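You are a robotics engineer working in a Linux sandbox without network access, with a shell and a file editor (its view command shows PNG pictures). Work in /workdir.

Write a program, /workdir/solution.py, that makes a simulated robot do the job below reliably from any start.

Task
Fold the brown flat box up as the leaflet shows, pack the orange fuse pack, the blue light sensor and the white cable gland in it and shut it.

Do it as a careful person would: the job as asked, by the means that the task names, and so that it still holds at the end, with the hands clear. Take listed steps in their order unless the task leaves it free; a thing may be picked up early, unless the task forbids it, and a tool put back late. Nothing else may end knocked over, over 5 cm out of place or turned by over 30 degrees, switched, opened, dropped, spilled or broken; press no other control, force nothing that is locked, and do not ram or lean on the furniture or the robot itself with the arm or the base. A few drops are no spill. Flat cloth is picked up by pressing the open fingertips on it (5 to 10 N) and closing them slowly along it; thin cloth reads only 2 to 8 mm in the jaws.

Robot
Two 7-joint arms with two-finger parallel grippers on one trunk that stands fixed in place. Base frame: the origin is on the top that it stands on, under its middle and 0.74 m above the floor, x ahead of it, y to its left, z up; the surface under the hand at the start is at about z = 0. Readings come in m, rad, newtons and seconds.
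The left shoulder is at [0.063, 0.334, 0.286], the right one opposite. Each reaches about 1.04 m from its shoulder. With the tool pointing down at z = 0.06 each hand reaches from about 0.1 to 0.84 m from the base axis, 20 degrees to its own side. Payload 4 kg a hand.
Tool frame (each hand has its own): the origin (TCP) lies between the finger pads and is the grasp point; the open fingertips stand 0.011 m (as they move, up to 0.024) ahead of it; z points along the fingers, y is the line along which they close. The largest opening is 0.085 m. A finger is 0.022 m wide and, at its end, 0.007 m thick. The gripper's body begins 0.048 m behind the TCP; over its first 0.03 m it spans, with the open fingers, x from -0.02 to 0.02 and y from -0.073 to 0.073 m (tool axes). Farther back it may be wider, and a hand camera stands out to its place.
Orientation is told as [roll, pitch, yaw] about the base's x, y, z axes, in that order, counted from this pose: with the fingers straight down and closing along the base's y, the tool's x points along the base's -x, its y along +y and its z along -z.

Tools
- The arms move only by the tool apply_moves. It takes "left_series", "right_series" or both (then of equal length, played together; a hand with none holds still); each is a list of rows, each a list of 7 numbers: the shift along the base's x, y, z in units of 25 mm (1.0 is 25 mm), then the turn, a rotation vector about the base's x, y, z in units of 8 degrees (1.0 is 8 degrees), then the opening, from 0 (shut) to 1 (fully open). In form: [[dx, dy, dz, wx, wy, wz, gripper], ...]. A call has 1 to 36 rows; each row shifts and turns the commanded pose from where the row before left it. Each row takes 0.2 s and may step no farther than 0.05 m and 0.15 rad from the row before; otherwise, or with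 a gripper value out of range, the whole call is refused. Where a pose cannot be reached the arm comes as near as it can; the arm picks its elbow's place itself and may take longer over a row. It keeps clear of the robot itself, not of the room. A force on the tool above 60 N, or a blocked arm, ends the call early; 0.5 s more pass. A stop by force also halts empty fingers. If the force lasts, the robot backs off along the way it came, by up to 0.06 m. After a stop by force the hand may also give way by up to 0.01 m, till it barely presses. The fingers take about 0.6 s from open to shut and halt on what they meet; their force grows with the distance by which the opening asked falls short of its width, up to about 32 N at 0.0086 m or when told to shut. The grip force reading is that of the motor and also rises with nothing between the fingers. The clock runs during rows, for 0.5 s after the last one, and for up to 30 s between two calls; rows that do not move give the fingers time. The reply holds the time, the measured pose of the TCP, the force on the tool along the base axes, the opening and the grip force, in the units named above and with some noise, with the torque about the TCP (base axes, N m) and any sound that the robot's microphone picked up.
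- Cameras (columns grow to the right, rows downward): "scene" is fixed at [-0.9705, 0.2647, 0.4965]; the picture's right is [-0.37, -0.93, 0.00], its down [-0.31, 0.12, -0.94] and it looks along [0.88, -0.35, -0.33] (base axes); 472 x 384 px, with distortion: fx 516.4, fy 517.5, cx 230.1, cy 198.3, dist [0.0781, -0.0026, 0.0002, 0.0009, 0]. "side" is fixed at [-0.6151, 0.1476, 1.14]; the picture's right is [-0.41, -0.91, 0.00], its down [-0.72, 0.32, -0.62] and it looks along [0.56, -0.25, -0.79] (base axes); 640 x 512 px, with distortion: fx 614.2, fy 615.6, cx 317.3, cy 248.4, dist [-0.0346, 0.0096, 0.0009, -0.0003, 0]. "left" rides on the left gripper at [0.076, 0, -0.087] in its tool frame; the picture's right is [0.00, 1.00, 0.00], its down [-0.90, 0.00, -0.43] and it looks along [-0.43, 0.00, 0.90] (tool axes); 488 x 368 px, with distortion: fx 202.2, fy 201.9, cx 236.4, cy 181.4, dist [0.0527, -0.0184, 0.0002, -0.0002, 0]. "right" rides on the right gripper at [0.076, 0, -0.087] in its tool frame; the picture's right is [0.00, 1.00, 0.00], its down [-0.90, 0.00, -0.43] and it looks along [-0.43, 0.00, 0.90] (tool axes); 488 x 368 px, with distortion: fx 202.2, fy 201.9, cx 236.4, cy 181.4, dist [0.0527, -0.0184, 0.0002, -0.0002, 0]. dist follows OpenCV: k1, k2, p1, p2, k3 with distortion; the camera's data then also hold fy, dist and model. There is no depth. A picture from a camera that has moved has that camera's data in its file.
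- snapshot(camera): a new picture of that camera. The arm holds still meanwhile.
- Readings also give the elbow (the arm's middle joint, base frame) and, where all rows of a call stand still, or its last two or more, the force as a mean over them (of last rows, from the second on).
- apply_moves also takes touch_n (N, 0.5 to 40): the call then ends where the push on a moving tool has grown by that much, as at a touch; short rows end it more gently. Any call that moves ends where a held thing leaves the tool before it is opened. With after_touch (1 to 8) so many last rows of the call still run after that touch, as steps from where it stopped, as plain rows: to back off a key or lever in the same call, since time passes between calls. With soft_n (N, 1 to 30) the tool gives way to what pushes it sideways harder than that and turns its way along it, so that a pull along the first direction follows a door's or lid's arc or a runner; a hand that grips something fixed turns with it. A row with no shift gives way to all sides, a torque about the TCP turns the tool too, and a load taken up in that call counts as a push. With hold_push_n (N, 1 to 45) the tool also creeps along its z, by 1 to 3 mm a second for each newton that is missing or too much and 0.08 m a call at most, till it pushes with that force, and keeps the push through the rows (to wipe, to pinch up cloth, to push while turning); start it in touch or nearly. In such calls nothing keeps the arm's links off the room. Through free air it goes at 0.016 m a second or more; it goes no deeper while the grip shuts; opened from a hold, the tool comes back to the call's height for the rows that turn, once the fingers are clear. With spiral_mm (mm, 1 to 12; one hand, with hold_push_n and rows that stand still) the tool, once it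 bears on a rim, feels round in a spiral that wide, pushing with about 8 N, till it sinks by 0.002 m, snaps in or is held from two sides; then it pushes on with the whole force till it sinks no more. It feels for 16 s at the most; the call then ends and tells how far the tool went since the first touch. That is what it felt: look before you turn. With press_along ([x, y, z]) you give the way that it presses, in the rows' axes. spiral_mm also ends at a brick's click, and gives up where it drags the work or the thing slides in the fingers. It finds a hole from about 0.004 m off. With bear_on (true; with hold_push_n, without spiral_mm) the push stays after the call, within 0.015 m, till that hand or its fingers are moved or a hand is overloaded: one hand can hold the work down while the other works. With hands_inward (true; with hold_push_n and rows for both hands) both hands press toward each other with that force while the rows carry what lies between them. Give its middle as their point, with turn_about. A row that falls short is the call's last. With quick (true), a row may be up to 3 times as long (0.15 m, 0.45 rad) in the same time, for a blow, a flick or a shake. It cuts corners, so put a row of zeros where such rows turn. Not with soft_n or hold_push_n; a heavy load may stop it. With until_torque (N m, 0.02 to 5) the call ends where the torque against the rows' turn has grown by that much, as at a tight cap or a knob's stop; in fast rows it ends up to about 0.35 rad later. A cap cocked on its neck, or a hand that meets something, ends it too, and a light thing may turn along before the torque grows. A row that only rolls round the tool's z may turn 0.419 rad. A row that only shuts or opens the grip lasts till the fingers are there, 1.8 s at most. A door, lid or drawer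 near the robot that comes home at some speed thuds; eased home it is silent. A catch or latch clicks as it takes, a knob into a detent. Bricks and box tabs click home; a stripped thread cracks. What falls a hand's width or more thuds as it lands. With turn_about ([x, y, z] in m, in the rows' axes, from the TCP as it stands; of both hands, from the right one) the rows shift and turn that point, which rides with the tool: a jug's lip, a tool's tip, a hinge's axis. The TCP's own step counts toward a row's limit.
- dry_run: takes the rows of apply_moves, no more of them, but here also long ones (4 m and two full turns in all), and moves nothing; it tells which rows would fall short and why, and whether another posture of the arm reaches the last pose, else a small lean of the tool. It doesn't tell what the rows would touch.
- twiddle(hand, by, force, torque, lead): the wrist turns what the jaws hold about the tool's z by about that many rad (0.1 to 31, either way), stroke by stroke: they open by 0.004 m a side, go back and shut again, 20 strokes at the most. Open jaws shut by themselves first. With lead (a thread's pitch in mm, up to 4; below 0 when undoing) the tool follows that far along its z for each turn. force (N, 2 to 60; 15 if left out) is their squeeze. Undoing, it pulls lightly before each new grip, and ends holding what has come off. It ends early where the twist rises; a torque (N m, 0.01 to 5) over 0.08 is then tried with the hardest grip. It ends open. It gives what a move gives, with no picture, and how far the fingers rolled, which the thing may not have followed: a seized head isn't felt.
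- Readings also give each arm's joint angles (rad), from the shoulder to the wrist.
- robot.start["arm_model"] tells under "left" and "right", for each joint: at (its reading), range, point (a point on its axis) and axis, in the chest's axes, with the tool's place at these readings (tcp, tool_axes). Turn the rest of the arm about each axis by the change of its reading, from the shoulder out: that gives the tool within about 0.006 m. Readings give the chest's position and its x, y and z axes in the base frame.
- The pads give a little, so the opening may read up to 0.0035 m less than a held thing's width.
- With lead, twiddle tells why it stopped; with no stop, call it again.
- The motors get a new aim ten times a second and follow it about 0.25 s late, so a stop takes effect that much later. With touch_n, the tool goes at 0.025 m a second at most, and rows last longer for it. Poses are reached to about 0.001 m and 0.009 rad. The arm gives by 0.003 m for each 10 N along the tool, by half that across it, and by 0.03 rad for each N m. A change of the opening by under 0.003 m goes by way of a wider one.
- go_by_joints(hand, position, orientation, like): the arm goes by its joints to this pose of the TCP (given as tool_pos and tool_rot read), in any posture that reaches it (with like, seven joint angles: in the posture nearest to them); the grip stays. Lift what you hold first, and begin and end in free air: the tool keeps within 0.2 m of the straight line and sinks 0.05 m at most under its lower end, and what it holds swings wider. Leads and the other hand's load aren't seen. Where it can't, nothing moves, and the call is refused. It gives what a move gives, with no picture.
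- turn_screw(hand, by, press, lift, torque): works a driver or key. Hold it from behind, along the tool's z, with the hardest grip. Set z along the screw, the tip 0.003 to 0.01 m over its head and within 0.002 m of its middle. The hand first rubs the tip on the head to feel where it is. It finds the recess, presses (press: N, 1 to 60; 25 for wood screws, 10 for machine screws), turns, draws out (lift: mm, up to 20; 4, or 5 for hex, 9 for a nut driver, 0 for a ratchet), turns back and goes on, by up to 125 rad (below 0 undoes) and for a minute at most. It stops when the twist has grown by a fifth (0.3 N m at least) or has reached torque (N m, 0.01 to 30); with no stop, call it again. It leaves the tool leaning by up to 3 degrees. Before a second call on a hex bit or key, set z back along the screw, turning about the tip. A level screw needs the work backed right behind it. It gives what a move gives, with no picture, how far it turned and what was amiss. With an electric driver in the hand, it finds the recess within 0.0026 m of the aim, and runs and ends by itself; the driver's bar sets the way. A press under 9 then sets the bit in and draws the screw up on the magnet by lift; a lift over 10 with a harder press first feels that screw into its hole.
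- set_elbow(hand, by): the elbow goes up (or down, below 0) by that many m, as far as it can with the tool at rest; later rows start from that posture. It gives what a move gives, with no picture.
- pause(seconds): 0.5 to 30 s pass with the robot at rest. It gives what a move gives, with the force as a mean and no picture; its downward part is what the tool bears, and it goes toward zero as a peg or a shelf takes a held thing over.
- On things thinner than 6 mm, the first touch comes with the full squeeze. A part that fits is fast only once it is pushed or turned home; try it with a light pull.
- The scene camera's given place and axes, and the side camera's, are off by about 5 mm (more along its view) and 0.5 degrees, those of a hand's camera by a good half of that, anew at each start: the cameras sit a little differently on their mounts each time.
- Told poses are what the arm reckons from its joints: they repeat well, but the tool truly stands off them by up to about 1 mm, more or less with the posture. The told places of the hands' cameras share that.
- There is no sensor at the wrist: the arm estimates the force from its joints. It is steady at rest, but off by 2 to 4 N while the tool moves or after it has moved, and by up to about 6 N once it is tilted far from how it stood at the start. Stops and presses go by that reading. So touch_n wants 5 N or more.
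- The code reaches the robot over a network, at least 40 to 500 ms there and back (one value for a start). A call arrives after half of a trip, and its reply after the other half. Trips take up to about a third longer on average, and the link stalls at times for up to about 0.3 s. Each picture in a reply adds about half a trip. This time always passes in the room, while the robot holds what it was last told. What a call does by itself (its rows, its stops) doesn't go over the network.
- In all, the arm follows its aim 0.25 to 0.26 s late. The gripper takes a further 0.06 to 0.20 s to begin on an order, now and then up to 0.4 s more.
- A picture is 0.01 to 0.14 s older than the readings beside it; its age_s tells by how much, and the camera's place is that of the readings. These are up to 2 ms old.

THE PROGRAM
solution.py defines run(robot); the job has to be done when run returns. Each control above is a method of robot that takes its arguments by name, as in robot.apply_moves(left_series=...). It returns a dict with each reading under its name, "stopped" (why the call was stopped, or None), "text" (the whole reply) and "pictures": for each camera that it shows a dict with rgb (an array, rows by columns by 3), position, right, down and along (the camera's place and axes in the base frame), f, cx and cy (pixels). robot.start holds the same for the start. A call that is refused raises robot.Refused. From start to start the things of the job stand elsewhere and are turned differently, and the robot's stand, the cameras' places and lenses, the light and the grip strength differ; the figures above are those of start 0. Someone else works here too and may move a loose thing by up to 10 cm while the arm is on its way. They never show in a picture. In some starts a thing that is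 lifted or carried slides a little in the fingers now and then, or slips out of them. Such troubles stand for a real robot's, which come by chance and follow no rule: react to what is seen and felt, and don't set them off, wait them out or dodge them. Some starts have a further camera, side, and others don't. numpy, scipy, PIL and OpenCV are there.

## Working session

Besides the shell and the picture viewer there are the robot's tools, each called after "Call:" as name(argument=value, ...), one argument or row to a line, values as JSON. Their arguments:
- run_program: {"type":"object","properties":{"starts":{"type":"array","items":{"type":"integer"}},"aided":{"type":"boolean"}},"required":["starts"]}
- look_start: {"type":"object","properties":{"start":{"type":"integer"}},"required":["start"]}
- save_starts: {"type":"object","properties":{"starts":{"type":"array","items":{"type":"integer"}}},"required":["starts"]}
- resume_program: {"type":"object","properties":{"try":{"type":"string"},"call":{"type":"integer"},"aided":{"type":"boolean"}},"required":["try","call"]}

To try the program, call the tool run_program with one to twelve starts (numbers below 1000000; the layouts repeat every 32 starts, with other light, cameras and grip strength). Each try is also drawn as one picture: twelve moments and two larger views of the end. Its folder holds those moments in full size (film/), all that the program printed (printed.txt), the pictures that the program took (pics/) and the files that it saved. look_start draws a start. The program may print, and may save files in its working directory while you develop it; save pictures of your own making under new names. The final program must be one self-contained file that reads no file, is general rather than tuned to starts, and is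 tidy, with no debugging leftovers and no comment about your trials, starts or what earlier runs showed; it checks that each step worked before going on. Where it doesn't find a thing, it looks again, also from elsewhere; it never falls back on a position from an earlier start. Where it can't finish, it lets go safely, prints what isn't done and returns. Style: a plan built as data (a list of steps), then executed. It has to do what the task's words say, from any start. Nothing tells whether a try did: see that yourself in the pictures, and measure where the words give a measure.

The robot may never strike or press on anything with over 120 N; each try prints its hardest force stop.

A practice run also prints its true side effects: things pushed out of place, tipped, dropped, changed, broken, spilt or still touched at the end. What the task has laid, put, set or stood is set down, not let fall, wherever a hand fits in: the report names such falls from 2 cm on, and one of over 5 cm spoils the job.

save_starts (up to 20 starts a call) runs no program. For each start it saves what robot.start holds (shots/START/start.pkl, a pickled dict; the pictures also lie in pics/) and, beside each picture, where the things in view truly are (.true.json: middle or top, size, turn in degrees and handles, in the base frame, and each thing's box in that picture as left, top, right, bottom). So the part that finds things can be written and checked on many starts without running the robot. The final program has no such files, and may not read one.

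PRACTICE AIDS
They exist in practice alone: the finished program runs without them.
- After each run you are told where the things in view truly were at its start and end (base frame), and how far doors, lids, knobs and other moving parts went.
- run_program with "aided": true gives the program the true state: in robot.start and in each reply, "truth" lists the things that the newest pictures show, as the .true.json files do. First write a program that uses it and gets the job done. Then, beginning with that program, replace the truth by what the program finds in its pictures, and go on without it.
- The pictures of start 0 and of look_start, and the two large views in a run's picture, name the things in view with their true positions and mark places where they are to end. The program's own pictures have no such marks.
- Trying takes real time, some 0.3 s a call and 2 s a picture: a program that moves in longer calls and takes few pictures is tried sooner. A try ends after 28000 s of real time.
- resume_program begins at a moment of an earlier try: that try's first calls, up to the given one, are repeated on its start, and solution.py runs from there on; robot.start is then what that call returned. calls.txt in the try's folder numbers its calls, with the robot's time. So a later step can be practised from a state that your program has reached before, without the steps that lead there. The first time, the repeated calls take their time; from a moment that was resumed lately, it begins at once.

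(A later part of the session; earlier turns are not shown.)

```bash
cd /workdir && cat src/7_steps.py src/8_plan.py
```

```text
# ---------------------------------------------------------------- ways of holding the hand

HOVER = 115
GRIP_HEIGHT = 4.5
SWAYS = (0, -12, 12, -25, 25)


def standing(*states):
    """Points of the card that is off the bench in any of these states."""
    points = np.vstack([card_points(angles) for angles in states])
    return points[points[:, 2] > 8]


def planar(root, out, camera, sway):
    """Poses in the upright plane along a level direction: how far out, how high, the outward tilt, the opening.

    With the camera in that plane, the point meant is on the fingertips' inward edge; else it is their middle.
    """
    upright, edge = turn(out, sway) @ facing(camera), -11 * (camera @ out) * X
    rise = abs(sin(sway)) * (7 if edge.any() else 11)

    def pose(r, z, tilt=0, opening=0):
        return tip_at(root + out * r + Z * (z + rise), lean(out, tilt) @ upright, opening, edge)

    return pose


def in_plane(root, out, cameras, sways=SWAYS, offsets=(0,)):
    return [Style(planar(root + offset * np.cross(Z, out), out, camera, sway), abs(sway) / 150 + abs(offset) / 300)
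            for camera in cameras for sway in sways for offset in offsets]


def span(inner, outer):
    """Plane coordinates that put the two open fingertips at two points of the plane."""
    (r0, z0), (r1, z1) = inner, outer
    return (r0 + r1) / 2, (z0 + z1) / 2, np.degrees(np.arctan2(z0 - z1, r1 - r0)), np.hypot(r1 - r0, z1 - z0)


def outer_tip(r, z, tilt, opening):
    """Plane coordinates that put the outer one of the open fingertips at a point."""
    return r - opening / 2 * cos(tilt), z + opening / 2 * sin(tilt), tilt, opening


def pressing(spot, spread, tilts):
    """Styles that set the shut fingertips on the card near a spot, the hand leaning any way."""
    def style(azimuth, tilt, roll):
        away = spin(azimuth) @ X
        axes = lean(away, tilt) @ facing(spin(azimuth + roll) @ X)
        point = spot + spread * away + Z * (CARD + np.abs(axes[2, :2]) @ (11, 7))
        return Style(lambda z, shift=ORIGIN: tip_at(point + Z * z + shift, axes), tilt / 250 + 0.03 * bool(roll))

    return [style(*option) for option in grid(np.arange(0, 360, 30), tilts, (0, 90, 180, 270))
            if option[1] or not option[2]]


@cache
def holding(y, spread_x, spread_y, *states):
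    """The role of holding the box down near a point of its middle line."""
    return Role(pressing(y * Y, np.array([spread_x, spread_y, 0]), (15, 27, 38)), [(HOVER,), (50,), (0,)],
                standing(*[dict(state) for state in states]), touching=0, margin=4)


def hold_down(holder, newtons):
    holder.arms.holder = holder.hand
    holder.go((70,), speed=20)
    holder.feel((14,))
    holder.tare()
    holder.go((-2,), speed=5)
    holder.press(newtons)


def let_go(holder):
    holder.go((4,), speed=8)
    holder.go(holder.hover, speed=25)


# ---------------------------------------------------------------- moving the things

def lifting(part, ends, card):
    """The role of taking a part from one place to another; a height of None is just clear of the card."""
    width = part.size[1]

    def style(side, tilt, half_turn, bow):
        axes = lean(X, tilt) @ facing(side * X)
        twist = wrap(ends[1][2] - ends[0][2] + half_turn)

        def place(share):
            across = unit(np.cross(Z, ends[1] - ends[0]))
            return (between(ends[0], ends[1] + Z * (half_turn - twist), share) + share * twist * Z
                    + bow * sin(180 * share) * across)

        def pose(share, z, opening):
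            if z is None:
                near = [place(s)[:2] for s in np.clip(share + np.linspace(-1, 1, 7) / 6, 0, 1)]
                z = 18 + card[cdist(card[:, :2], near).min(1) < 62, 2].max(initial=16)
            return tip_at(Z * (z + 11 * abs(sin(tilt))), axes, width)._replace(opening=opening).at(place(share))

        return Style(pose, abs(tilt) / 100 + abs(bow) / 800 + abs(twist) / 1200)

    keys = [(0, HOVER, width + 44), (0, GRIP_HEIGHT, width + 24), *[(share, None, 0) for share in np.linspace(0, 1, 7)],
            (1, GRIP_HEIGHT + CARD, width + 14), (1, HOVER, width + 14)]
    options = grid((1, -1), (0, -15, 15, -30, 30), (0, 180), (0, -130, 130))
    return Role([style(*option) for option in options], keys, card[card[:, 2] > 8])


def holds(hand):
    return hand.opening() > 10


def hold_fast(hand, path, speed):
    """Moves a hand that has to have something in its fingers before and after."""
    if holds(hand):
        hand.go(*path, speed=speed)
    if not holds(hand):
        raise Trouble("the fingers are empty")


def set_down(hand, share, level):
    """Sets what a lifting hand holds down on a level at one end of its way, and draws the hand clear."""
    low = GRIP_HEIGHT + level + 0.5
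    hold_fast(hand, [(share, None, 0), (share, low + 14, 0)], 10)
    hold_fast(hand, [(share, low, 0)], 4)
    hand.arms.carrying, opening = False, hand.opening() + 14
    hand.go((share, low, opening))
    hand.go((share, 30, opening), speed=8)
    hand.go((share, HOVER, opening), speed=20)


def handles(job):
    """The walls that stand to be gripped, each with its outward direction and its distance from the middle."""
    walls = {"left side": (-X, 96.5), "right side": (X, 96.5), "front wall": (-Y, 78)}
    return {name: wall for name, wall in walls.items() if job.angles.get(name, 0) > 70}


def sliding(job, target):
    """The role that slides the box to a place: by a wall that stands, or with a fingertip on the flat blank."""
    goal = np.r_[to_local(job.place, target * [1, 1, 0])[:2], wrap(target[2] - job.place[2])]
    if not handles(job):
        stroke = unit(goal * [1, 1, 0]) * min(170, norm(goal[:2]) / 0.55)
        styles = [style for y in (0, 205) for style in pressing(y * Y - stroke / 4, 0, (0, 20, 35))]
        return Role(styles, [(HOVER,), (0,), (0, stroke / 2), (0, stroke), (HOVER, stroke)])

    def carried(style, slant):
        def pose(z, opening, share):
            grip = style.pose(z * sin(slant), z * cos(slant), slant)
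            return grip._replace(opening=opening).at(between(ORIGIN, goal, share))

        return Style(pose, style.cost)

    styles = [carried(style, 90 - job.angles[name]) for name, (out, r) in handles(job).items()
              for style in in_plane(out * r, out, (np.cross(Z, out), np.cross(out, Z)))]
    return Role(styles, [(HOVER, 36, 0), (22, 36, 0), (22, 0, 1 / 3), (22, 0, 2 / 3), (22, 30, 1), (HOVER, 30, 1)])


def drag_blank(job, target):
    """The flat blank follows a pressed fingertip about half the way, so it takes several strokes."""
    for _ in range(10):
        if norm((target - job.place)[:2]) < 15:
            return
        target = np.r_[target[:2], job.place[2]]
        role = sliding(job, target)
        finger, = job.begin([role], between(job.place, target, np.linspace(0, 1, 6)[:, None]))
        stroke = spin(job.place[2]) @ role.keys[-1][1]
        hold_down(finger, 10)
        job.arms.move({finger.hand: [job.arms.aim[finger.hand].shifted(stroke)]}, 9)
        finger.go((20, role.keys[-1][1]), role.keys[-1], speed=20)
        job.place = job.place + 0.55 * stroke
        if not job.glance([finger.hand]):
            job.find_box()


def carry_box(job, target):
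    start = job.place
    hand, = job.begin([sliding(job, target)], between(start, target, np.linspace(0, 1, 7)[:, None]))
    hand.go((70, 36, 0), speed=20)
    hand.feel((22, 36, 0))
    hand.go((22, 0, 0))
    hand.go(*[(22, 0, share) for share in np.linspace(0, 1, 9)[1:]], speed=14)
    hand.go((22, 30, 1))
    hand.go((HOVER, 30, 1), speed=15)
    job.place = job.place + target - start
    if not job.glance([hand.hand]):
        job.find_box()


# ---------------------------------------------------------------- folding

SIDES_UP = {"left side": 87, "right side": 87}
EARS_IN = {**SIDES_UP, **{f"{side} {end} ear": 84 for side in SIDES for end in ENDS}}
TRAY = {name: 90 for name in [*EARS_IN, "front wall", "wall top", "inner wall"]}
WINGS_UP = {**TRAY, "left wing": 96, "right wing": 96}
LID_READY = {**WINGS_UP, "flap": 60, "back wall": 37}


def frozen(angles):
    return tuple(angles.items())


def bear_on_edges(fingers, edges, newtons):
    """Sets fingertips on the bench outside edges of the card and pushes in with a force; gives how deep each aims.

    Each finger's frame is moved to where it feels its edge.
    """
    start = max(edges) + 8
    together(fingers, [[(start, 70)]] * len(fingers), 20)
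    together(fingers, [[(start, 6)]] * len(fingers), **FEELING)
    for finger in fingers:
        finger.tare()
    outward = [finger.way((0, 0), (1, 0)) for finger in fingers]
    depths = np.full(len(fingers), 0.45 * newtons)
    together(fingers, [[(start, -2), (r, -2)] for r in edges - depths], 5)
    for _ in range(4):
        force = np.mean([finger.force() @ out for finger, out in zip(fingers, outward)])
        if force > 0.9 * newtons or depths.max() >= MOST_GIVE:
            break
        gives = np.array([max(3, finger.give() @ out) for finger, out in zip(fingers, outward)])
        depths = np.minimum(depths + gives * (newtons / max(force, 0.4 * newtons) - 1), MOST_GIVE)
        together(fingers, [[(r, -2)] for r in edges - depths], 4)
    offsets = np.clip([finger.give() @ out for finger, out in zip(fingers, outward)] - depths, -10, 10)
    for finger, offset, out in zip(fingers, offsets, outward):
        finger.place = finger.place + offset * out
    return depths + offsets


def on_arc(width, depth, angle, newtons):
    """Where a fingertip aims that lifts a panel's edge to an angle and keeps pushing along the panel."""
    slant = max(0, angle - 10)
    return width * cos(angle) - depth * cos(slant), width * sin(angle) - 2 - 0.42 * newtons * sin(slant)


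def prise_up(fingers, flat, width, newtons):
    """Starts flat panels folding by pushing on their edges and lifting, then gets the fingers under them.

    A finger whose panel is up already only braces the box at that panel's foot.
    """
    if any(flat):
        depths = bear_on_edges(fingers, np.where(flat, width, CARD / 2), newtons)
        together(fingers, [[on_arc(width, depth, angle, newtons) if lies else (CARD / 2 - depth * (1 - angle / 40), -2)
                            for angle in range(5, 41, 5)] for lies, depth in zip(flat, depths)], 3)
        fingers[0].arms.pause(2)
        together(fingers, [[(width - 8, 27), (width + 9, 30)]] * len(fingers), 8)
    together(fingers, [[(width + 9, 30), (width + 9, 1), (width - 7, 1)]] * len(fingers), 8)


def crease(finger, width, angle, seconds, radius=32):
    """Pushes a started panel on to an angle, waits for the crease to set, and lets it back along an arc."""
    rising = [(width * cos(a) - 7, 1 + width * (sin(a) - sin(15)) - max(0, a - 45) / 5.5)
              for a in (25, 35, 45, 60, 75, 90)]
    beyond = [((19 + a / 10) * cos(a), CARD / 2 + (19 + a / 10) * sin(a)) for a in (*range(120, angle - 5, 21), angle)]
    back = [(radius * cos(a), CARD / 2 + radius * sin(a)) for a in (*range(angle - 24, 100, -22), 95)]
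    finger.go(*rising, *beyond, speed=6)
    finger.arms.pause(seconds)
    finger.go(*back, (14, radius), speed=10)


@cache
def edge_roles(hinge, y, width, state):
    keys = [(width + 8, HOVER), (width + 8, -2), (-3, 2), (-30, 15), (20, HOVER)]
    return tuple(Role(in_plane(np.array([sx * hinge, y, 0]), sx * X, (X, -X)), keys, standing(dict(state)))
                 for sx in SIDES.values())


def fold_pair(job, roles, panel, width, newtons, angle, radius):
    """Folds two opposite panels up; the hands push against each other, so the blank stays where it is."""
    fingers = job.begin(roles)
    prise_up(fingers, [f"{side} {panel}" not in job.angles for side in SIDES], width, newtons)
    first, second = fingers
    crease(first, width, angle, 5, radius)
    first.go((14, 2), (-3, 2), speed=10)
    crease(second, width, angle, 5, radius)
    together(fingers, [[(25, radius), (25, HOVER)]] * 2, 20)


@cache
def ear_roles(side, end, *states):
    """One hand holds the floor down; the other's fingertip circles the ear's hinge, then nudges the side upright."""
    sx, sy = SIDES[side], ENDS[end]

    def circling(axes, radius, climb, cost):
        def pose(angle, z=0, off_side=None):
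            if off_side is not None:
                return tip_at((sx * (98 + np.abs(axes[0, :2]) @ (11, 7) + off_side), sy * 64, z), axes)
            r, height = radius - 6 * climb * np.clip(angle / 90, 0, 1), 14 + 22 * climb * np.clip(angle / 55, 0, 1)
            return tip_at((sx * (97 - r * sin(angle)), sy * (78 + r * cos(angle)), max(z, height)), axes)

        return Style(pose, cost)

    styles = [circling(lean(sx * X, 6) @ lean(sy * Y, tilt) @ facing(camera), 42, 0, abs(tilt - 20) / 150)
              for tilt in (5, 14, 24, 34) for camera in (X, -X)]
    styles += [circling(lean(sx * X, 18) @ lean(-sy * Y, 27) @ facing(camera), 52, 1, 0.25) for camera in (Y, -Y)]
    others = [name for name in PANELS if name != f"{side} {end} ear"]
    card = np.vstack([card_points(dict(state), others) for state in states])
    return (holding(0, 35, 30, *states),
            Role(styles, [(-50, HOVER), (-50,), (40,), (130,), (0, 36, 0), (0, HOVER, 15)], card[card[:, 2] > 8]))


def fold_ear(job, roles):
    holder, finger = job.begin(roles)
    hold_down(holder, 16)
    finger.go((-50, 70), speed=20)
    finger.feel((-50,))
    finger.go(*[(angle,) for angle in (-20, 0, 25, 45, 70, 90, 105, 120, 130)], speed=8)
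    job.arms.pause(5)
    finger.go((100,), (70,), (35, 36), (0, 36), (-50, 36), (0, 36, 18), speed=18)
    finger.go((0, 36, -4), (0, 36, -4), (0, 36, -4), speed=6)
    finger.go((0, 36, 15), (0, HOVER, 15), speed=20)
    let_go(holder)


LIFT = [(101 * cos(a) - 51, 101 * sin(a) - 6.5) for a in (12, 20, 30, 45, 60, 75, 90, 104)]
CURL = [(r - 132.6, z) for r, z in ((112, 88), (112, 70), (76, 71), (64, 64), (61, 54), (61, 46))]
FLATTEN = [(r - 132.6, z) for r, z in ((58, 64), (41, 64), (41, 46), (36, 38))]
RAISE = [outer_tip(81.6 + 44 * cos(a) + 1.5 * sin(a), 1.5 + 44 * sin(a) - 1.5 * cos(a), 35, OPEN)
         for a in (40, 55, 70, 80, 86)]
CATCH = outer_tip(85, 46, 45, OPEN)
ROLL = [outer_tip(*tip) for tip in ((82, 47, 45, 42), (81, 42, 35, 42), (81, 38, 22, 42), (81, 32, 14, 42),
                                    (81, 26, 8, 42), (81, 19, 0, 35), (86, 12, -8, 35))]
WRING = [outer_tip(*tip) for tip in ((87, 10, -10, 18), (84, 10, -10, 0), (83, 10, -5, 0), (80, 10, 2, 0))]
CURLING = [frozen({**EARS_IN, "front wall": 92, "wall top": angle}) for angle in (20, 45, 70, 95, 120)]


@cache
def front_roles(across):
    """One hand holds the floor down while the other works on the front wall, its fingers across or along it."""
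    if across:
        keys = [outer_tip(128, HOVER, 35, OPEN), outer_tip(128, 24, 35, OPEN), CATCH, ROLL[0], ROLL[2], ROLL[6],
                (78, HOVER, 0, 30)]
        worker = Role(in_plane(ORIGIN, -Y, (X, -X), (0, -10, 10, -20, 20)), keys)
    else:
        keys = [(64, HOVER), (64, -2), LIFT[3], LIFT[-1], FLATTEN[-1], (0, HOVER)]
        worker = Role(in_plane(-132.6 * Y, -Y, (Y, -Y)), keys, standing(EARS_IN))
    return holding(28, 25, 15, *CURLING), worker


def curl_front(job, roles):
    """Raises the front wall, then creases the wall top by pushing so near it that the inner wall stays straight."""
    holder, finger = job.begin(roles)
    hold_down(holder, 30)
    prise_up([finger], [not {"front wall", "wall top"} & set(job.angles)], 55.9, 19)
    finger.go(*LIFT, speed=5)
    job.arms.pause(2)
    finger.tare()
    finger.go(*CURL[:-1], speed=4)
    if norm(finger.force()) > 22:
        finger.go(*CURL[-3::-1], LIFT[-1], speed=10)
        raise Trouble("the wall top does not fold")
    finger.go(CURL[-1], speed=4)
    job.arms.pause(2)
    finger.go(*FLATTEN, speed=5)
    job.arms.pause(5)
    finger.go(FLATTEN[1], (-50, 100), (0, HOVER), speed=10)
    let_go(holder)


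def roll_in(hand):
    """Rolls the inner wall down; its tabs bind on the floor until a turn of the shut hand lifts them along."""
    for r, z, tilt, opening in ROLL:
        hand.go((r, z, tilt, opening))
        if norm(hand.force()) > 42 or hand.opening() > opening + 9:
            break
    else:
        for _ in range(4):
            for coordinates in WRING:
                hand.go(coordinates)
            if hand.opening() < 13:
                return
            hand.go(outer_tip(86, 10, -8, hand.opening() + 8))
    wider = (OPEN - opening) / 2
    hand.go((r + wider * cos(tilt), z - wider * sin(tilt), tilt, OPEN))
    raise Trouble("the inner wall jams")


def lock_front(job, roles):
    """The outer finger raises the front wall, the inner one rolls the inner wall down; a press sets the tabs."""
    holder, hand = job.begin(roles)
    hold_down(holder, 27)
    hand.feel(outer_tip(128, 24, 35, OPEN))
    hand.go(*RAISE, CATCH)
    hand.tare()
    roll_in(hand)
    hand.go((78, 12, 0, 0))
    outward = hand.way((0, 0), (1, 0))
    hand.place = hand.place + outward * (hand.give() @ outward)
    hand.go((78, 12, 0, 7))
    hand.go((78, -4, 0, 7), speed=3)
    job.arms.pause(1)
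    hand.go((78, 7, 0, 28))
    hand.go((78, 72, 0, 28), speed=15)
    hand.go((78, 72))
    hand.tare()
    hand.go((78, 50), speed=5)
    hand.press(32)
    job.arms.pause(1)
    hand.go((78, 60), (78, HOVER), speed=15)
    let_go(holder)
    if job.arms.clicks:
        job.angles.update({"wall top": 90, "inner wall": 90})


@cache
def flap_roles():
    keys = [(52, HOVER), (52, -2), (-16, 28), (30, HOVER)]
    return (holding(200, 15, 15, frozen(WINGS_UP)),
            Role(in_plane(285.2 * Y, Y, (Y, -Y), offsets=(0, -30, 30)), keys, standing(WINGS_UP)))


def fold_flap(job, roles):
    """The flap is left well short of square: its spring is what keeps the lid shut."""
    holder, finger = job.begin(roles)
    hold_down(holder, 32)
    prise_up([finger], ["flap" not in job.angles], 43.8, 19)
    crease(finger, 43.8, 122, 4)
    finger.go((30, HOVER), speed=20)
    let_go(holder)


@cache
def back_wall_roles():
    """A grip on the front wall that tips the tray over the back wall's crease, drawing it forward as it goes."""
    hinge = np.array([0, 81.6, CARD / 2])

    def tipping(style, draw):
        def pose(z, opening, angle=0, lift=0):
            grip, R = style.pose(0, z), turn(X, -angle)
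            shift = Z * lift - Y * draw * min(1, angle / 40)
            return Pose(hinge + R @ (grip.point - hinge) + shift, R @ grip.axes, opening)

        return Style(pose, style.cost)

    grips = in_plane(-78 * Y, -Y, (X, -X), SWAYS + (-35, 35))
    styles = [tipping(grip, draw) for grip in grips for draw in (0, 75, 150)]
    return Role(styles, [(HOVER, 28), (14, 28), (14, 0, 20), (14, 0, 40), (14, 0, 66), (14, 0, 92)]),


def fold_back_wall(job, roles):
    hand, = job.begin(roles)
    hand.go((70, 28), speed=20)
    hand.feel((14, 28))
    hand.go((14, 0))
    angles = (5, 10, 15, 20, 30, 40, 50, 60, 70, 80, 92)
    hand.go(*[(14, 0, angle, -2) for angle in angles], speed=18)
    job.arms.pause(5)
    hand.go(*[(14, 0, angle, 1) for angle in angles[-2::-1]], (14, 0), speed=22)
    hand.go((14, 28))
    hand.go((HOVER, 28), speed=15)


# ---------------------------------------------------------------- packing and shutting

def packing_roles(job, name):
    """What packing asks of the box's place: a hand that can pick the part up has to reach the part's slot."""
    slot = np.array(PARTS[name].slot, float)
    role = lifting(PARTS[name], [slot, slot], card_points(LID_READY))
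    pick = lifting(PARTS[name], [job.parts[name]] * 2, np.zeros((0, 3)))
    role.hands = [hand for hand in HANDS if job.room.rough_ease(pick, hand, ORIGIN[None]).max() > 0.1] or HANDS
    return role,


def pack(job, _, name):
    """Sets a part down in its slot, by way of a spot on the bench if need be, and looks whether it lies in the box."""
    def slot():
        x, y, yaw = PARTS[name].slot
        return job.place + spin(job.place[2]) @ (x, y, yaw)

    if not job.plan_lift(name, [job.parts[name], slot()]):
        job.park(name, dots(()), [slot()])
    hand = job.shift_part(name, slot, True)
    if not job.note_parts([job.view(hand)], [name], 40):
        job.find_again(name)
    if (np.abs(to_local(job.place, job.parts[name])[:2]) < (80, 66)).all():
        job.packed.add(name)


def on_lid(angle, r):
    """In the back plane, the point r along the lid's outside when it stands so far open."""
    return 81.6 - r * cos(angle) + 1.5 * sin(angle), 52.5 + r * sin(angle) + 1.5 * cos(angle)


SWING = [(81.6 + r * cos(a), r * sin(a) - 3, 25)
         for a, r in ((40, 192), (48, 190), (60, 185), (75, 180), (90, 175),
                      (100, 172), (108, 168), (116, 163), (124, 157), (132, 151))]


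@cache
def shutting_roles():
    rear = [(290, 215, 25), (290, 100, 25), SWING[2], SWING[-1], span(on_lid(30, 62), (84, 38)),
            span(on_lid(-6, 62), (84, 28)), span(on_lid(40, 62), (110, 70))]
    front = [(125, HOVER, 30, OPEN), (84, 38, 30, OPEN), (125, 110, 40, OPEN), (58, 75, 40, OPEN)]
    return (Role(in_plane(ORIGIN, Y, (X, -X)), rear), Role(in_plane(ORIGIN, -Y, (-Y,), (0, -8, 8)), front))


def shut_lid(job, roles):
    """The rear hand swings the lid over and presses it home; the front one stops the box, then tucks the flap in."""
    rear, front = job.begin(roles)
    front.feel((100, 38, 30, OPEN))
    front.go((84, 38, 30, OPEN))
    rear.go((290, 100, 25), (255, 105, 25), *SWING, speed=12)
    near, far = np.array(on_lid(30, 62)), np.array(on_lid(30, 110))
    rear.go(span(far, far + (4, -3)), span(far, far + (57, -40)), span(near, near + (62, -42)), span(near, (84, 38)),
            speed=8)
    front.go((125, 50, 40, OPEN), (125, 110, 40, OPEN), speed=20)
    rear.go(span(on_lid(22, 62), (84, 36)), speed=8)
    front.go(*[(r, z, 40, OPEN) for r, z in ((88, 100), (76, 90), (68, 80), (58, 75))], speed=8)
    together([rear, front], [[span(on_lid(angle, 62), (84, z)) for angle, z in ((16, 34), (10, 32), (4, 30))],
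                             [(r, z, 40, OPEN) for r, z in ((59, 74), (66, 70), (72, 67))]], 4)
    front.go((100, 80, 40, OPEN), speed=8)
    rear.go(span(on_lid(-6, 62), (84, 28)), speed=6)
    job.arms.pause(3)
    rear.go(span(on_lid(3, 62), (88, 32)), span(on_lid(40, 62), (110, 70)), span((30, 170), (100, 140)), speed=10)
    front.go((140, HOVER + 20, 40, OPEN), speed=20)


# ---------------------------------------------------------------- the plan

ATTEMPTS = 5


class Step(NamedTuple):
    """What to do and the hands' roles in it; it either folds hinges to (least, usual, most) degrees or packs a part."""
    name: str
    roles: Callable
    act: Callable
    folds: dict = {}
    clicks: int = 0
    part: str = ""
    likely_done: bool = False

    def demand(self, job):
        return self.roles(job), {name: angles[1] for name, angles in self.folds.items()}

    def done(self, job):
        return self.part in job.packed if self.part else job.arms.clicks >= self.clicks and job.check(self.folds)


PLAN = [
    Step("fold the sides up", lambda job: edge_roles(96.5, 0, 51.5, ()),
         partial(fold_pair, panel="side", width=51.5, newtons=27, angle=166, radius=31),
         {"left side": (74, 87, 115), "right side": (74, 87, 115)}),
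    *[Step(f"turn the {side} {end} ear in",
           lambda job, key=(side, end): ear_roles(*key, frozen(SIDES_UP), frozen(EARS_IN)),
           fold_ear, {f"{side} {end} ear": (72, 86, 120)}) for end in ("back", "front") for side in SIDES],
    Step("crease the front wall", lambda job: front_roles(False), curl_front,
         {"front wall": (38, 52, 80), "wall top": (42, 76, 130)}),
    Step("roll the inner wall in and lock its tabs", lambda job: front_roles(True), lock_front,
         {"front wall": (76, 90, 110)}, clicks=2),
    *[Step(f"see that the {side} back ear is still in", lambda job, key=(side, "back"): ear_roles(*key, frozen(TRAY)),
           fold_ear, {f"{side} back ear": (74, 86, 120)}, likely_done=True) for side in SIDES],
    Step("fold the lid's wings", lambda job: edge_roles(92.2, 215, 43.8, frozen(TRAY)),
         partial(fold_pair, panel="wing", width=43.8, newtons=25, angle=168, radius=44),
         {"left wing": (82, 98, 135), "right wing": (82, 98, 135)}),
    Step("fold the lid's flap", lambda job: flap_roles(), fold_flap, {"flap": (44, 60, 115)}),
    Step("fold the back wall up", lambda job: back_wall_roles(), fold_back_wall, {"back wall": (24, 37, 90)}),
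    *[Step(f"pack the {name}", partial(packing_roles, name=name), partial(pack, name=name), part=name)
      for name in PARTS],
    Step("shut the lid", lambda job: shutting_roles(), shut_lid, {"back wall": (78, 89, 105), "lid": (85, 93, 110)}),
]


def carry_out(job, steps):
    """Does the first of the steps and checks it, in several attempts if need be; tells whether it worked."""
    step = steps[0]
    job.room.dead_ends, job.shunned = [], []
    for attempt in range(ATTEMPTS):
        try:
            if step.likely_done and not attempt and step.done(job):
                return True
            try:
                demands = [coming.demand(job) for coming in [step, *[s for s in steps[1:] if not s.likely_done][:5]]]
                job.settle(demands, move_anyway=attempt >= 2)
                step.act(job, demands[0][0])
            except Trouble as trouble:
                print(f"{step.name}: {trouble}")
                job.arms.withdraw()
            if step.done(job):
                return True
            print(f"{step.name}: not yet as it should be")
        except Trouble as trouble:
            print(f"{step.name}, while checking: {trouble}")
            job.arms.withdraw()
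    return False


def run(robot):
    job, steps = Job(robot), list(PLAN)
    try:
        job.survey()
        while steps and carry_out(job, steps):
            print("done:", steps.pop(0).name)
    except Trouble as trouble:
        print(trouble)
    job.arms.withdraw()
    if steps:
        print("not done:", "; ".join(step.name for step in steps))
```

```bash
cd /workdir && cat src/4_planner.py src/5_robot.py; cat devjob.py
```

```text
# ---------------------------------------------------------------- planning

class Room:
    """What stands round the arms: the robot's own posts, the leaflet, and the pegboard behind the bench."""
    WAYS = unit(np.vstack([grid((-1, 0, 1), (-1, 0, 1), (0,))[[0, 1, 2, 3, 5, 6, 7, 8]], Z,
                           [(x, y, z) for x in (-300, 0, 300) for y, z in ((-265, 152.5), (265, 40.5), (0, 300))]]))
    EXTENT = (LEAFLET @ WAYS.T).max(0)

    def __init__(self):
        self.leaflet = self.bench = None
        self.doubt = 40.0
        self.dead_ends = []

    def to_posts(self, points):
        gaps = []
        for start, end, radius in POSTS:
            along = np.clip((points - start) @ (end - start) / norm(end - start) ** 2, 0, 1)
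            gaps.append(norm(points - start - along[..., None] * (end - start)) - radius)
        return np.minimum.reduce(gaps)

    def to_furniture(self, points):
        gaps = np.full(points.shape[:-1], 999.0)
        if self.leaflet is not None:
            gaps = (to_local(self.leaflet, points) @ self.WAYS.T - self.EXTENT).max(-1)
        if self.bench is not None:
            gaps = np.minimum(gaps, BENCH_HALF[1] + 10 - to_local(self.bench, points)[..., 1])
        return gaps - self.doubt

    def gap(self, balls):
        return (np.minimum(self.to_posts(balls.centres) - 6, self.to_furniture(balls.centres)) - balls.radii).min(-1)

    def inside(self, points):
        """How far points are within the edges of the bench."""
        return (BENCH_HALF - np.abs(to_local(self.bench, points)[..., :2])).min(-1)

    def ease(self, hand, q, opening):
        """How far postures are from all limits and obstacles: 0 at one, 1 or more when well clear."""
        balls = body_balls(hand, q, opening)
        upper = SHOULDER[hand] + (balls.centres[..., -5:-4, :] - SHOULDER[hand]) * np.linspace(0.15, 0.8, 3)[:, None]
        own = norm(balls.centres[..., :-10, None, :] - upper[..., None, :, :]) - balls.radii[:-10, None]
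        return np.minimum.reduce([
            (np.minimum(q - JOINT_LOW, JOINT_HIGH - q).min(-1) - 0.05) / 0.25, (q[..., 3] - 0.3) / 0.5,
            (np.abs(q[..., 5]) - 0.1) / 0.25, self.gap(balls) / 35, (own.min((-1, -2)) - 85) / 35,
            *[norm(q - end) / 0.4 - 1 for arm, end in self.dead_ends if arm == hand]])

    def rough_ease(self, role, hand, places):
        """A quick guess at the ease of each of a role's styles (columns) at many places (rows)."""
        wrists = to_world(places, role.wrists.reshape(-1, 3)).reshape(len(places), *role.wrists.shape)
        reach = norm(wrists - SHOULDER[hand])
        bend = np.arccos(np.clip((reach ** 2 - UPPER_ARM ** 2 - FOREARM ** 2) / (2 * UPPER_ARM * FOREARM), -1, 1))
        ease = np.minimum((JOINT_HIGH[3] - 0.05 - bend) / 0.25, (bend - 0.3) / 0.5).min(-1) * (hand in role.hands)
        i, j = np.nonzero(ease > 0)
        if len(i):
            wrists, ahead = wrists[i, j], role.axes[j, :, :, 2] @ spin(-places[i, 2])
            arms = []
            for swing in (-50, 0, 50):
                elbows = elbow_for(hand, wrists, swing)
                bend = np.arccos(np.clip((unit(wrists - elbows) * ahead).sum(-1), -1, 1))
                centres, radii = arm_balls(hand, elbows, wrists)
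                gap = self.gap(Balls(centres[..., 3::2, :], radii[3::2]))
                arms.append(np.minimum((JOINT_HIGH[5] - 0.05 - bend) / 0.25, gap / 35).min(-1))
            palms = Balls(to_world(places[i], role.bulk.centres[j]), role.bulk.radii)
            ease[i, j] = np.minimum.reduce([ease[i, j], np.max(arms, 0), self.gap(palms) / 35])
        return np.minimum(ease, 1)


class Style(NamedTuple):
    """One way of holding the hand for a motion: gives the pose for the motion's coordinates."""
    pose: Callable
    cost: float = 0.0


class Role:
    """A hand's share of a step: the styles that keep it off the card and the bench, tried at key coordinates."""

    def __init__(self, styles, keys, card=(), touching=6, margin=0.0):
        self.keys, self.hands, card = keys, HANDS, dots(card, margin)
        kept = []
        for style in styles:
            poses = [style.pose(*key) for key in keys]
            balls = [hand_balls(pose.opening) for pose in poses]
            palms = np.array([pose.point + b[:, :3] @ pose.axes.T for pose, b in zip(poses, balls)])
            radii = balls[0][:, 3]
            if (Balls(palms[:, touching:], radii[touching:]).gap(card).min() > -1
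                    and (palms[:, 6:, 2] - radii[6:]).min() > 2):
                kept.append((style, [p.point for p in poses], [p.axes for p in poses], palms))
        if not kept:
            raise Trouble("no room for the hand")
        self.styles, *arrays = zip(*kept)
        self.points, self.axes, palms = (np.array(column) for column in arrays)
        self.openings = [pose.opening for pose in poses]
        self.costs = np.array([style.cost for style in self.styles])
        self.wrists = self.points - WRIST_TO_TCP * self.axes[..., 2]
        self.palms = Balls(palms.reshape(len(kept), -1, 3), np.tile(radii, len(keys)))
        big = np.tile(np.isin(np.arange(len(radii)), (0, 8, 9, 13, 15, 18, 20)), len(keys))
        self.bulk = Balls(self.palms.centres[:, big], self.palms.radii[big])


@cache
def hands_ease(first, second):
    """For each pair of two roles' styles, how well the hands keep clear of each other."""
    return np.array([(second.bulk.gap(Balls(centres, first.bulk.radii)) - 4) / 30 for centres in first.bulk.centres])


class Trial(NamedTuple):
    """A role played by one hand in one style, from the posture q on."""
    hand: str
    role: Role
    style: Style
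    q: np.ndarray
    swept: Balls
    ease: float
    cost: float


class Choice(NamedTuple):
    trials: tuple
    ease: float
    worth: float


def trials(room, role, hand, place, q_now, loose):
    """The best ways for a hand to play a role, found by following the arm through the keys."""
    rough = room.rough_ease(role, hand, place[None])[0]
    best = [i for i in np.argsort(role.costs - rough) if rough[i] > 0][:48]
    if not best:
        return []
    way, swing, flip = grid(best, np.arange(-75, 76, 25), (1, -1)).T
    way = way.astype(int)
    points, axes = to_world(place, role.points)[way], spin(place[2]) @ role.axes[way]
    first = q = postures(hand, points[:, 0], axes[:, 0], swing, flip)
    ease, swept = np.ones(len(q)), []
    cost = role.costs[way] + np.abs(swing) / 600 + norm(q - q_now) / 60
    for k, opening in enumerate(role.openings):
        for share in (1 / 4, 1 / 3, 1 / 2, 1, 1) if k else (0,):
            q = follow(hand, q, points[:, k], axes[:, k], share)
            ease = np.minimum(ease, room.ease(hand, q, opening))
        swept.append(body_balls(hand, q, opening))
        ok = ease > 0
        if not ok.any():
            return []
        way, first, q, ease, cost, points, axes = (a[ok] for a in (way, first, q, ease, cost, points, axes))
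        swept = [Balls(balls.centres[ok], balls.radii) for balls in swept]
    swept = joined(swept)
    cost = cost + 0.3 * (swept.gap(loose) < 0)
    found = []
    for i in np.argsort(cost - ease):
        if sum(trial.style is role.styles[way[i]] for trial in found) < 4:
            found.append(Trial(hand, role, role.styles[way[i]], first[i], Balls(swept.centres[i], swept.radii),
                               ease[i], cost[i]))
    return found


def choose(room, roles, place, joints, loose, hands=HANDS):
    """The hands, styles and postures that play one or two roles best at a place, or None."""
    options = []
    for order in itertools.permutations(hands, len(roles)):
        columns = [trials(room, role, hand, place, joints[hand], loose) for role, hand in zip(roles, order)]
        for team in itertools.product(*columns):
            ease = min(trial.ease for trial in team)
            options.append(Choice(team, ease, ease - sum(trial.cost for trial in team)))
    best = None
    for option in sorted(options, key=lambda option: -option.worth):
        if best and option.worth <= best.worth:
            break
        ease = option.ease
        if len(roles) == 2:
            a, b = option.trials
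            if hands_ease(*roles)[a.role.styles.index(a.style), b.role.styles.index(b.style)] <= 0:
                continue
            ease = min(ease, (a.swept.gap(b.swept) - 4) / 30)
        if ease > 0 and (not best or option.worth - option.ease + ease > best.worth):
            best = Choice(option.trials, ease, option.worth - option.ease + ease)
    return best


def rough_worth(room, roles, places):
    """A quick guess at how well one or two roles can be played at many places; -inf where not at all."""
    best = np.full(len(places), -np.inf)
    for order in itertools.permutations(HANDS, len(roles)):
        rows, tables = np.arange(len(places)), []
        for role, hand in zip(roles, order):
            table = room.rough_ease(role, hand, places[rows]) if len(rows) else np.zeros((0, len(role.styles)))
            ok = table.max(1) > 0
            rows, tables = rows[ok], [t[ok] for t in tables + [table]]
        ease, cost = tables[0], roles[0].costs
        if len(roles) == 2:
            ease = np.minimum(np.minimum(ease[:, :, None], tables[1][:, None]), hands_ease(*roles))
            cost = cost[:, None] + roles[1].costs
        worth = np.where(ease > 0, ease - cost, -np.inf).reshape(len(rows), cost.size).max(1)
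        best[rows] = np.maximum(best[rows], worth)
    return best


class Airspace:
    """Where one arm may travel, among the room, the card and other bodies."""

    def __init__(self, room, hand, opening, card, bodies):
        self.room, self.hand, self.opening, self.bodies = room, hand, opening, bodies
        self.card = cKDTree(card)
        self.random = np.random.default_rng()

    def freedom(self, q):
        balls = body_balls(self.hand, q, self.opening)
        near = self.card.query(balls.centres, distance_upper_bound=100)[0]
        low = (np.minimum(near - 15, balls.centres[..., 2] - 60) - balls.radii).min(-1)
        return np.minimum.reduce([low, self.room.gap(balls) - 5, balls.gap(self.bodies) - 15])

    def fit_for_a_stop(self, q):
        """Which postures are free and easy, with the fingers pointing downward."""
        _, _, tcp, axes, _ = links(self.hand, q)
        fit = (axes[:, 2, 2] < -0.4) & (tcp[:, 2] < 750) & (self.room.ease(self.hand, q, self.opening) > 0)
        if fit.any():
            fit[fit] = self.freedom(q[fit]) > 8
        return fit

    def postures_near(self, q):
        q = q + self.random.normal(size=q.shape) * self.random.choice([0.12, 0.25, 0.5, 0.9], (len(q), 1))
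        return q[self.fit_for_a_stop(q)]

    def free(self, ends, a, b):
        """Whether straight joint moves are free; near the given ends they may be as tight as those are."""
        q = a[..., None, :] + (b - a)[..., None, :] * np.linspace(0, 1, 12 + int(6 * norm(b - a).max()))[:, None]
        least = (self.freedom(ends) - 2 + 25 * norm(q[..., None, :] - ends)).min(-1)
        return (self.freedom(q) > np.minimum(0, least)).all(-1)

    def grow(self, tree, targets, free):
        """Lengthens a tree's paths, each target drawing the nearest of them some way toward itself."""
        tips = np.array([path[-1] for path in tree])
        nearest = cdist(targets, tips).argmin(1)
        ends = tips[nearest] + (targets - tips[nearest]) * self.random.choice([0.3, 0.6, 1, 1], (len(targets), 1))
        fit = np.nonzero(self.fit_for_a_stop(ends))[0][:160]
        if len(fit):
            tree += [tree[nearest[i]] + [ends[i]] for i in fit[free(tips[nearest[fit]], ends[fit])]]
        return np.array([path[-1] for path in tree]), np.array([norm(np.diff(path, axis=0)).sum() for path in tree])

    def route(self, start, goal, rounds=8):
        """Postures that lead from one posture to another by straight joint moves, or None."""
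        free = partial(self.free, np.array([start, goal]))
        if free(start, goal):
            return [goal]
        out, back = [[start]], [[goal]]
        seeds = start + (goal - start) * self.random.uniform(-0.2, 1.2, (1200, 1)).clip(0, 1)
        for k in range(rounds):
            targets = self.postures_near(seeds)
            if not len(targets):
                continue
            (a, to_a), (b, to_b) = (self.grow(tree, targets, free) for tree in (out, back))
            length = to_a[:, None] + (1.5 + 2 * k) * cdist(a, b) + to_b
            i, j = np.unravel_index(np.argsort(length, None)[:160], length.shape)
            for n in np.nonzero(free(a[i], b[j]))[0][:1]:
                path, route = np.array(out[i[n]] + back[j[n]][::-1]), []
                while len(path) > 1:
                    path = path[1 + np.nonzero(free(path[0], path[1:]))[0].max(initial=0):]
                    route.append(path[0])
                return route
            seeds = self.random.choice(np.vstack([a, b, targets]), 1200)
        return None

    def way_out(self, start, work):
        """A route to the nearest posture that is well clear of some work, or None."""
        q = self.postures_near(np.tile(start, (3000, 1)))
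        q = q[body_balls(self.hand, q, self.opening).gap(work) > 45]
        if not len(q):
            return None
        q = q[np.argsort(norm(q - start))[:240]]
        q = q[np.argsort(~self.free(start[None], start, q), kind="stable")]
        return next(filter(None, (self.route(start, goal, 2) for goal in q[::1 + len(q) // 8])), None)


# ---------------------------------------------------------------- driving the robot

FEELING = {"speed": 5, "touch_n": 12}
MOST_GIVE = 28.0
NOTCHES = 24


class Arms:
    """The calls that move the arms, with a record of where each hand is told to be."""

    def __init__(self, robot):
        self.robot, self.readings = robot, robot.start
        self.aim = {hand: self.pose(hand) for hand in HANDS}
        self.carrying, self.holder, self.clicks = False, None, 0

    def pose(self, hand):
        axes = Rotation.from_euler("xyz", self.readings[f"{hand}_tool_rot"]).as_matrix() @ TOOL_DOWN
        return Pose(1000 * np.array(self.readings[f"{hand}_tool_pos"]), axes,
                    min(OPEN, 1000 * self.readings[f"{hand}_gripper_width"]))

    def force(self, hand):
        return np.array(self.readings[f"{hand}_wrist_force"])

    def joints(self):
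        return {hand: np.array(self.readings[f"{hand}_joint angles"]) for hand in HANDS}

    def balls(self, hand):
        return body_balls(hand, self.joints()[hand], self.pose(hand).opening)

    def call(self, control, **arguments):
        try:
            self.readings = getattr(self.robot, control)(**arguments)
        except self.robot.Refused as refusal:
            raise Refusal(f"the robot refused: {refusal}") from None
        self.clicks += self.readings["text"].count("click")
        stop = self.readings["stopped"] or ("out of reach" in self.readings["text"] and "a pose was out of reach")
        if stop:
            self.take_stock()
        return stop

    def take_stock(self):
        """Takes the hands to be told to be where they are."""
        self.aim = {hand: self.pose(hand)._replace(opening=self.aim[hand].opening) for hand in HANDS}

    def pause(self, seconds):
        self.call("pause", seconds=seconds)

    def move(self, paths, speed, **options):
        """Takes hands through their poses, in step with each other, at so many mm a row."""
        ahead = [{**self.aim, **dict(zip(paths, poses))} for poses in zip(*paths.values())]
        restarts = 0
        while ahead:
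            ahead = [row for a, b in zip([self.aim] + ahead, ahead) for row in self.split(a, b, speed)]
            rows = ahead[:36]
            series = {f"{hand}_series": [self.row(a[hand], b[hand]) for a, b in zip([self.aim] + rows, rows)]
                      for hand in HANDS if hand in paths or restarts}
            stop = self.call("apply_moves", **series, **options)
            if not stop:
                self.aim, ahead = rows[-1], ahead[36:]
            elif "left the tool" in stop and not self.carrying and restarts < 6:
                ahead, restarts = ahead[int(re.search(r"row (\d+)", stop)[1]) - 1:], restarts + 1
                self.aim = {hand: self.aim[hand]._replace(opening=ahead[0][hand].opening) for hand in HANDS}
            else:
                raise Trouble(stop)

    @staticmethod
    def split(start, end, speed):
        turns = {hand: rotvec(end[hand].axes @ start[hand].axes.T) for hand in HANDS}
        count = int(np.ceil(max(1, *[max(norm(end[hand].point - start[hand].point) / speed, norm(turns[hand]) / 0.13)
                                     for hand in HANDS]) - 1e-6))
        return [{hand: Pose(start[hand].point + share * (end[hand].point - start[hand].point),
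                            cv2.Rodrigues(share * turns[hand])[0] @ start[hand].axes,
                            start[hand].opening + share * (end[hand].opening - start[hand].opening))
                 for hand in HANDS} for share in np.arange(1, count) / count] + [end]

    @staticmethod
    def row(start, end):
        """The opening goes by whole notches, since the gripper takes a smaller change by way of a wider opening."""
        return np.r_[(end.point - start.point) / 25, np.degrees(rotvec(end.axes @ start.axes.T)) / 8,
                     np.round(np.clip(end.opening / OPEN, 0, 1) * NOTCHES) / NOTCHES].tolist()

    def travel(self, hand, posture):
        """Goes by the joints to a posture, in hops that stay near their straight lines."""
        start, route = self.joints()[hand], [posture]
        while route:
            _, _, tcp, axes, _ = links(hand, np.linspace(start, route[0], 9))
            if norm(tcp - np.linspace(tcp[0], tcp[-1], 9)).max() > 120 or tcp[:, 2].min() < tcp[::8, 2].min() - 25:
                route.insert(0, (start + route[0]) / 2)
                continue
            start = route.pop(0)
            stop = self.call("go_by_joints", hand=hand, position=(tcp[-1] / 1000).tolist(), like=start.tolist(),
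                             orientation=Rotation.from_matrix(axes[-1] @ TOOL_DOWN).as_euler("xyz").tolist())
            if stop:
                raise Trouble(stop)
            self.aim = {**self.aim, hand: Pose(tcp[-1], axes[-1], self.aim[hand].opening)}

    def open_to(self, openings):
        paths = {hand: [self.aim[hand]._replace(opening=opening)] for hand, opening in openings.items()
                 if abs(opening - self.aim[hand].opening) > 0.5}
        if paths:
            self.move(paths, 10)

    def to_height(self, hand, height, **options):
        """Takes a hand's fingertips straight up or down to a height, as far as they will go."""
        with suppress(Trouble):
            self.move({hand: [self.aim[hand].shifted(Z * (height - tip_of(self.aim[hand])[2]))]}, 10, **options)

    def withdraw(self):
        """Sets down whatever is held and lifts the hands straight up, last the one that holds the box down."""
        carrying, self.carrying = self.carrying, False
        for hand in sorted(HANDS, key=lambda hand: hand == self.holder):
            if self.aim[hand].opening < self.pose(hand).opening - 3:
                if carrying:
                    self.to_height(hand, 6, touch_n=7)
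                with suppress(Trouble):
                    self.open_to({hand: min(OPEN, self.pose(hand).opening + 16)})
            if tip_of(self.pose(hand))[2] < 105:
                self.to_height(hand, 125)
        self.take_stock()


class Worker:
    """A hand at work in its chosen style, in a frame that stands at a place."""

    def __init__(self, arms, trial, place):
        self.arms, self.hand, self.style, self.place = arms, trial.hand, trial.style, place
        self.hover = trial.role.keys[0]
        self.bias = ORIGIN

    def poses(self, path):
        return [self.style.pose(*coordinates).at(self.place) for coordinates in path]

    def go(self, *path, speed=6, **options):
        self.arms.move({self.hand: self.poses(path)}, speed, **options)

    def feel(self, *path):
        """Goes through air that ought to be free, and stops if it is not."""
        self.go(*path, **FEELING)

    def opening(self):
        return self.arms.pose(self.hand).opening

    def tare(self):
        self.bias = self.arms.force(self.hand)

    def force(self):
        return self.arms.force(self.hand) - self.bias

    def give(self):
        """How far the hand stands off from where it is told to be."""
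        return self.arms.pose(self.hand).point - self.arms.aim[self.hand].point

    def way(self, start, end):
        """The direction from one set of coordinates to another."""
        a, b = self.poses([start, end])
        return unit(b.point - a.point)

    def press(self, newtons):
        """Bears straight down with a force, short of blocking a soft arm; the hand has to be in touch or nearly."""
        for _ in range(7):
            force, give = self.force(), self.give()[2]
            miss = Z * newtons - force
            if (miss[2] < 0.1 * newtons or give > MOST_GIVE - 2) and np.abs(miss[:2]).max() < 4 and miss[2] > -4:
                return
            softness = np.clip(give / force[2], 0.3, 1.1) if force[2] > 5 else 0.35
            step = -miss * [0.45, 0.45, 0] - Z * min(miss[2] * softness, MOST_GIVE - give)
            self.arms.move({self.hand: [self.arms.aim[self.hand].shifted(step * min(1, 14 / norm(step)))]}, 4)
        if self.force()[2] < 0.6 * newtons:
            raise Trouble("the hand finds nothing firm to press on")


def together(workers, paths, speed, **options):
    workers[0].arms.move({worker.hand: worker.poses(path) for worker, path in zip(workers, paths)}, speed, **options)
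import sys,os,time,pickle,glob,builtins,traceback,shutil
import main; from main import *
np.set_printoptions(precision=1,suppress=True,linewidth=250)
ST=np.array([[1,-1],[1,1]])/2**.5
def st(p): return np.r_[ST@p[:2],wrap(p[2])].round()
def pl(t): return np.array([1000*t['centre'][0],1000*t['centre'][1],t['yaw']])
def df(a,b): e=a-b; e[2]=wrap(e[2]); return e
ALIAS={'lid flap':'flap','left lid wing':'left wing','right lid wing':'right wing','':'box'}
SHORT={n:''.join(w[0] for w in n.split()) if ' ' in n else n for n in PANELS}
LOG=None
def log(*a):
    global LOG
    if LOG is None: LOG=open('log.txt','w')
    builtins.print(*a,file=LOG,flush=True)
class Tap:
    """passes calls on, logs them, keeps the truth"""
    def __init__(s,r):
        s.r=r; s.start=r.start; s.Refused=r.Refused; s.n=0; s.T={}; s.fresh=set(); s.job=None; s.was={}; s.note(r.start); s.clock=0
    def note(s,o):
        t=o.get('truth') or []
        if isinstance(t,dict): t=t.get('things',t)
        s.fresh=set()
        for x in t:
            n=x['name'].replace('brown flat box','').strip(); n=ALIAS.get(n,n); s.T[n]=x; s.fresh.add(n)
    def angles(s): return {n:s.T[n]['now'] for n in PANELS if n in s.T and 'now' in s.T[n]}
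    def __getattr__(s,name):
        def f(**k):
            s.n+=1
            try: o=getattr(s.r,name)(**k)
            except s.Refused as e: log(f'   #{s.n} {name} REFUSED',e,{a:np.round(b,3).tolist() if a in('like','position','orientation') else '' for a,b in k.items()},{h:q.round(3).tolist() for h,q in s.job.arms.joints().items()}); raise
            s.note(o); j=s.job; s.clock=o.get('clock',s.clock)
            line=f'   #{s.n} t{s.clock:.0f} {name[:5]} '+k.get('camera','')
            box=pl(s.T['box']) if 'box' in s.T else j.place if j.place is not None else ORIGIN
            if name!='snapshot':
                j.arms.readings=o
                for h in HANDS:
                    F=spin(-box[2])@j.arms.force(h)
                    if h+'_series' in k or k.get('hand')==h: line+=f" {h[0]}{to_local(box,tip_of(j.arms.pose(h)))} w{j.arms.pose(h).opening:.0f} F{F.round()}"
                    elif norm(F)>8: line+=f' ({h[0]}F{F.round()})'
                odd=[l for l in o['text'].split('\n') if not l.startswith(('left_','right_','chest','clock','stops so far')) and 'joints allow' not in l]
                if odd: line+=' !! '+' | '.join(odd)[:230]
            now=s.angles()
            if 'box' in s.T: now.update(X=box[0],Y=box[1],yaw=box[2],tilt=s.T['box']['tilt'])
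            for n,a in now.items():
                if abs(a-s.was.get(n,0))>1.5: line+=f' {SHORT.get(n,n)}={a:.0f}'; s.was[n]=a
            log(line); return o
        return f
ROOMS=pickle.load(open('/workdir/rooms.pkl','rb'))
MH=main.measure_hinges
class DevJob(Job):
    cheat=()
    def view(s,name,picture=None):
        n=0 if picture else s.robot.n+1
        picture=picture or s.robot.snapshot(camera=name)['pictures'][name]
        r=s.arms.readings
        s.record.append(dict(call=n,name=name,picture={k:v for k,v in picture.items() if k!='rgb'},readings={k:v for k,v in r.items() if k not in('pictures','truth','text')},
            carrying=s.arms.carrying,truth=dict(s.robot.T),fresh=s.robot.fresh,angles=dict(s.angles),place=s.place,step=s.step,why=sys._getframe(1).f_code.co_name+'<'+sys._getframe(2).f_code.co_name+'<'+sys._getframe(3).f_code.co_name+'<'+sys._getframe(4).f_code.co_name))
        pickle.dump(s.record,open('views.pkl','wb'))
        return super().view(name,picture)
    def note_furniture(s,views):
        super().note_furniture(views); R=ROOMS[s.layout]
        log('  leaflet err',None if s.room.leaflet is None else df(s.room.leaflet,R['leaflet']),'bench err',None if s.room.bench is None else df(s.room.bench,R['bench']))
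    def note_parts(s,views,names,within=np.inf):
        was=dict(s.parts); seen=super().note_parts(views,names,within); T=s.robot.T
        for n in seen:
            if s.parts[n] is was.get(n): continue
            if n in T: e=df(s.parts[n],pl(T[n])); e[2]=wrap(2*e[2])/2; log('  part',n,'err',e,'doubt',round(seen[n],1))
            else: log('  part',n,s.parts[n],'moved',None if n not in was else round(norm((was[n]-s.parts[n])[:2])),'doubt',round(seen[n],1))
        return seen
    def survey(s):
        super().survey()
        log('  survey err',df(s.place,ROOMS[s.layout]['box']),'mounts',{n:c.mount for n,c in s.cameras.items()})
    def believe(s,fit):
        was=s.place; ok=super().believe(fit)
        log(f'  fit {ok} n{fit.found} sh{fit.share:.2f} d{fit.doubt:.1f} moved',df(fit.place,was),*(['err',df(fit.place,pl(s.robot.T['box']))] if 'box' in s.robot.T else []))
        return ok
    def check(s,folds):
        def spy(*a):
            m,lead=MH(*a); t=s.robot.angles(); log('  hinges',{SHORT[n]:(round(float(m[n])),t.get(n)) for n in m},'lead',round(lead)); return m,lead
        main.measure_hinges=spy
        ok=super().check(folds); log('  check',ok)
        return ok
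    def bring(s,c,*a):
        log(f'  bring ease {c.ease:.2f} box {st(s.place)}',[(t.hand[0],t.role.styles.index(t.style),round(float(t.cost),2),'z',(t.role.axes[t.role.styles.index(t.style),0,:,2]).round(2).tolist(),'x',(t.role.axes[t.role.styles.index(t.style),0,:,0]).round(1).tolist()) for t in c.trials])
        ok=super().bring(c,*a)
        if not ok: log('  BRING FAILED')
        return ok
def go(robot,cheat=('box','parts','room'),resume=None,steps=None):
    shutil.copy('/workdir/main.py','main_copy.py'); os.makedirs('st',exist_ok=True); t0=time.time()
    def say(*a): log('>>',*a); builtins.print(*a)
    main.print=say
    tap=Tap(robot); layout=int(os.getcwd().split('start')[-1].split('_')[0])%32
    if resume:
        if isinstance(resume,dict): resume=resume[int(os.getcwd().split('start')[-1].split('_')[0])]
        S=pickle.load(open(f'/workdir/runs/{resume[0]}/st/{resume[1]}.pkl','rb'))
        job=DevJob.__new__(DevJob); job.__dict__.update(S['job']); job.robot=tap; tap.n=resume[1]; tap.T={**S['T'],**tap.T}
        job.arms=Arms.__new__(Arms); job.arms.clicks=0; job.arms.__dict__.update(S['arms']); job.room.__dict__.setdefault('dead_ends',[]); job.__dict__.setdefault('packed',set()); job.arms.__dict__.setdefault('holder',None); job.arms.robot=tap; k=S['k']
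    else: job=DevJob(tap); k=0
    tap.job=job; job.cheat=cheat if tap.T else (); job.layout=layout; job.record=[]; job.step='survey'
    try:
        if not resume: job.survey()
        while k<(len(PLAN) if steps is None else steps):
            pickle.dump(dict(job={a:b for a,b in job.__dict__.items() if a not in('robot','arms','record')},arms={a:b for a,b in job.arms.__dict__.items() if a!='robot'},T=tap.T,k=k),open(f'st/{tap.n}.pkl','wb'))
            job.step=PLAN[k].name; log(f'== {k} {job.step} call {tap.n} t{tap.clock:.0f} wall {time.time()-t0:.0f}')
            if not carry_out(job,PLAN[k:]): say('GAVE UP at',job.step); break
            k+=1
    except Trouble as t: say('TROUBLE',t)
    except Exception: say('CRASH',traceback.format_exc())
    log(f'== end {k} call {tap.n} t{tap.clock:.0f} wall {time.time()-t0:.0f}')
```

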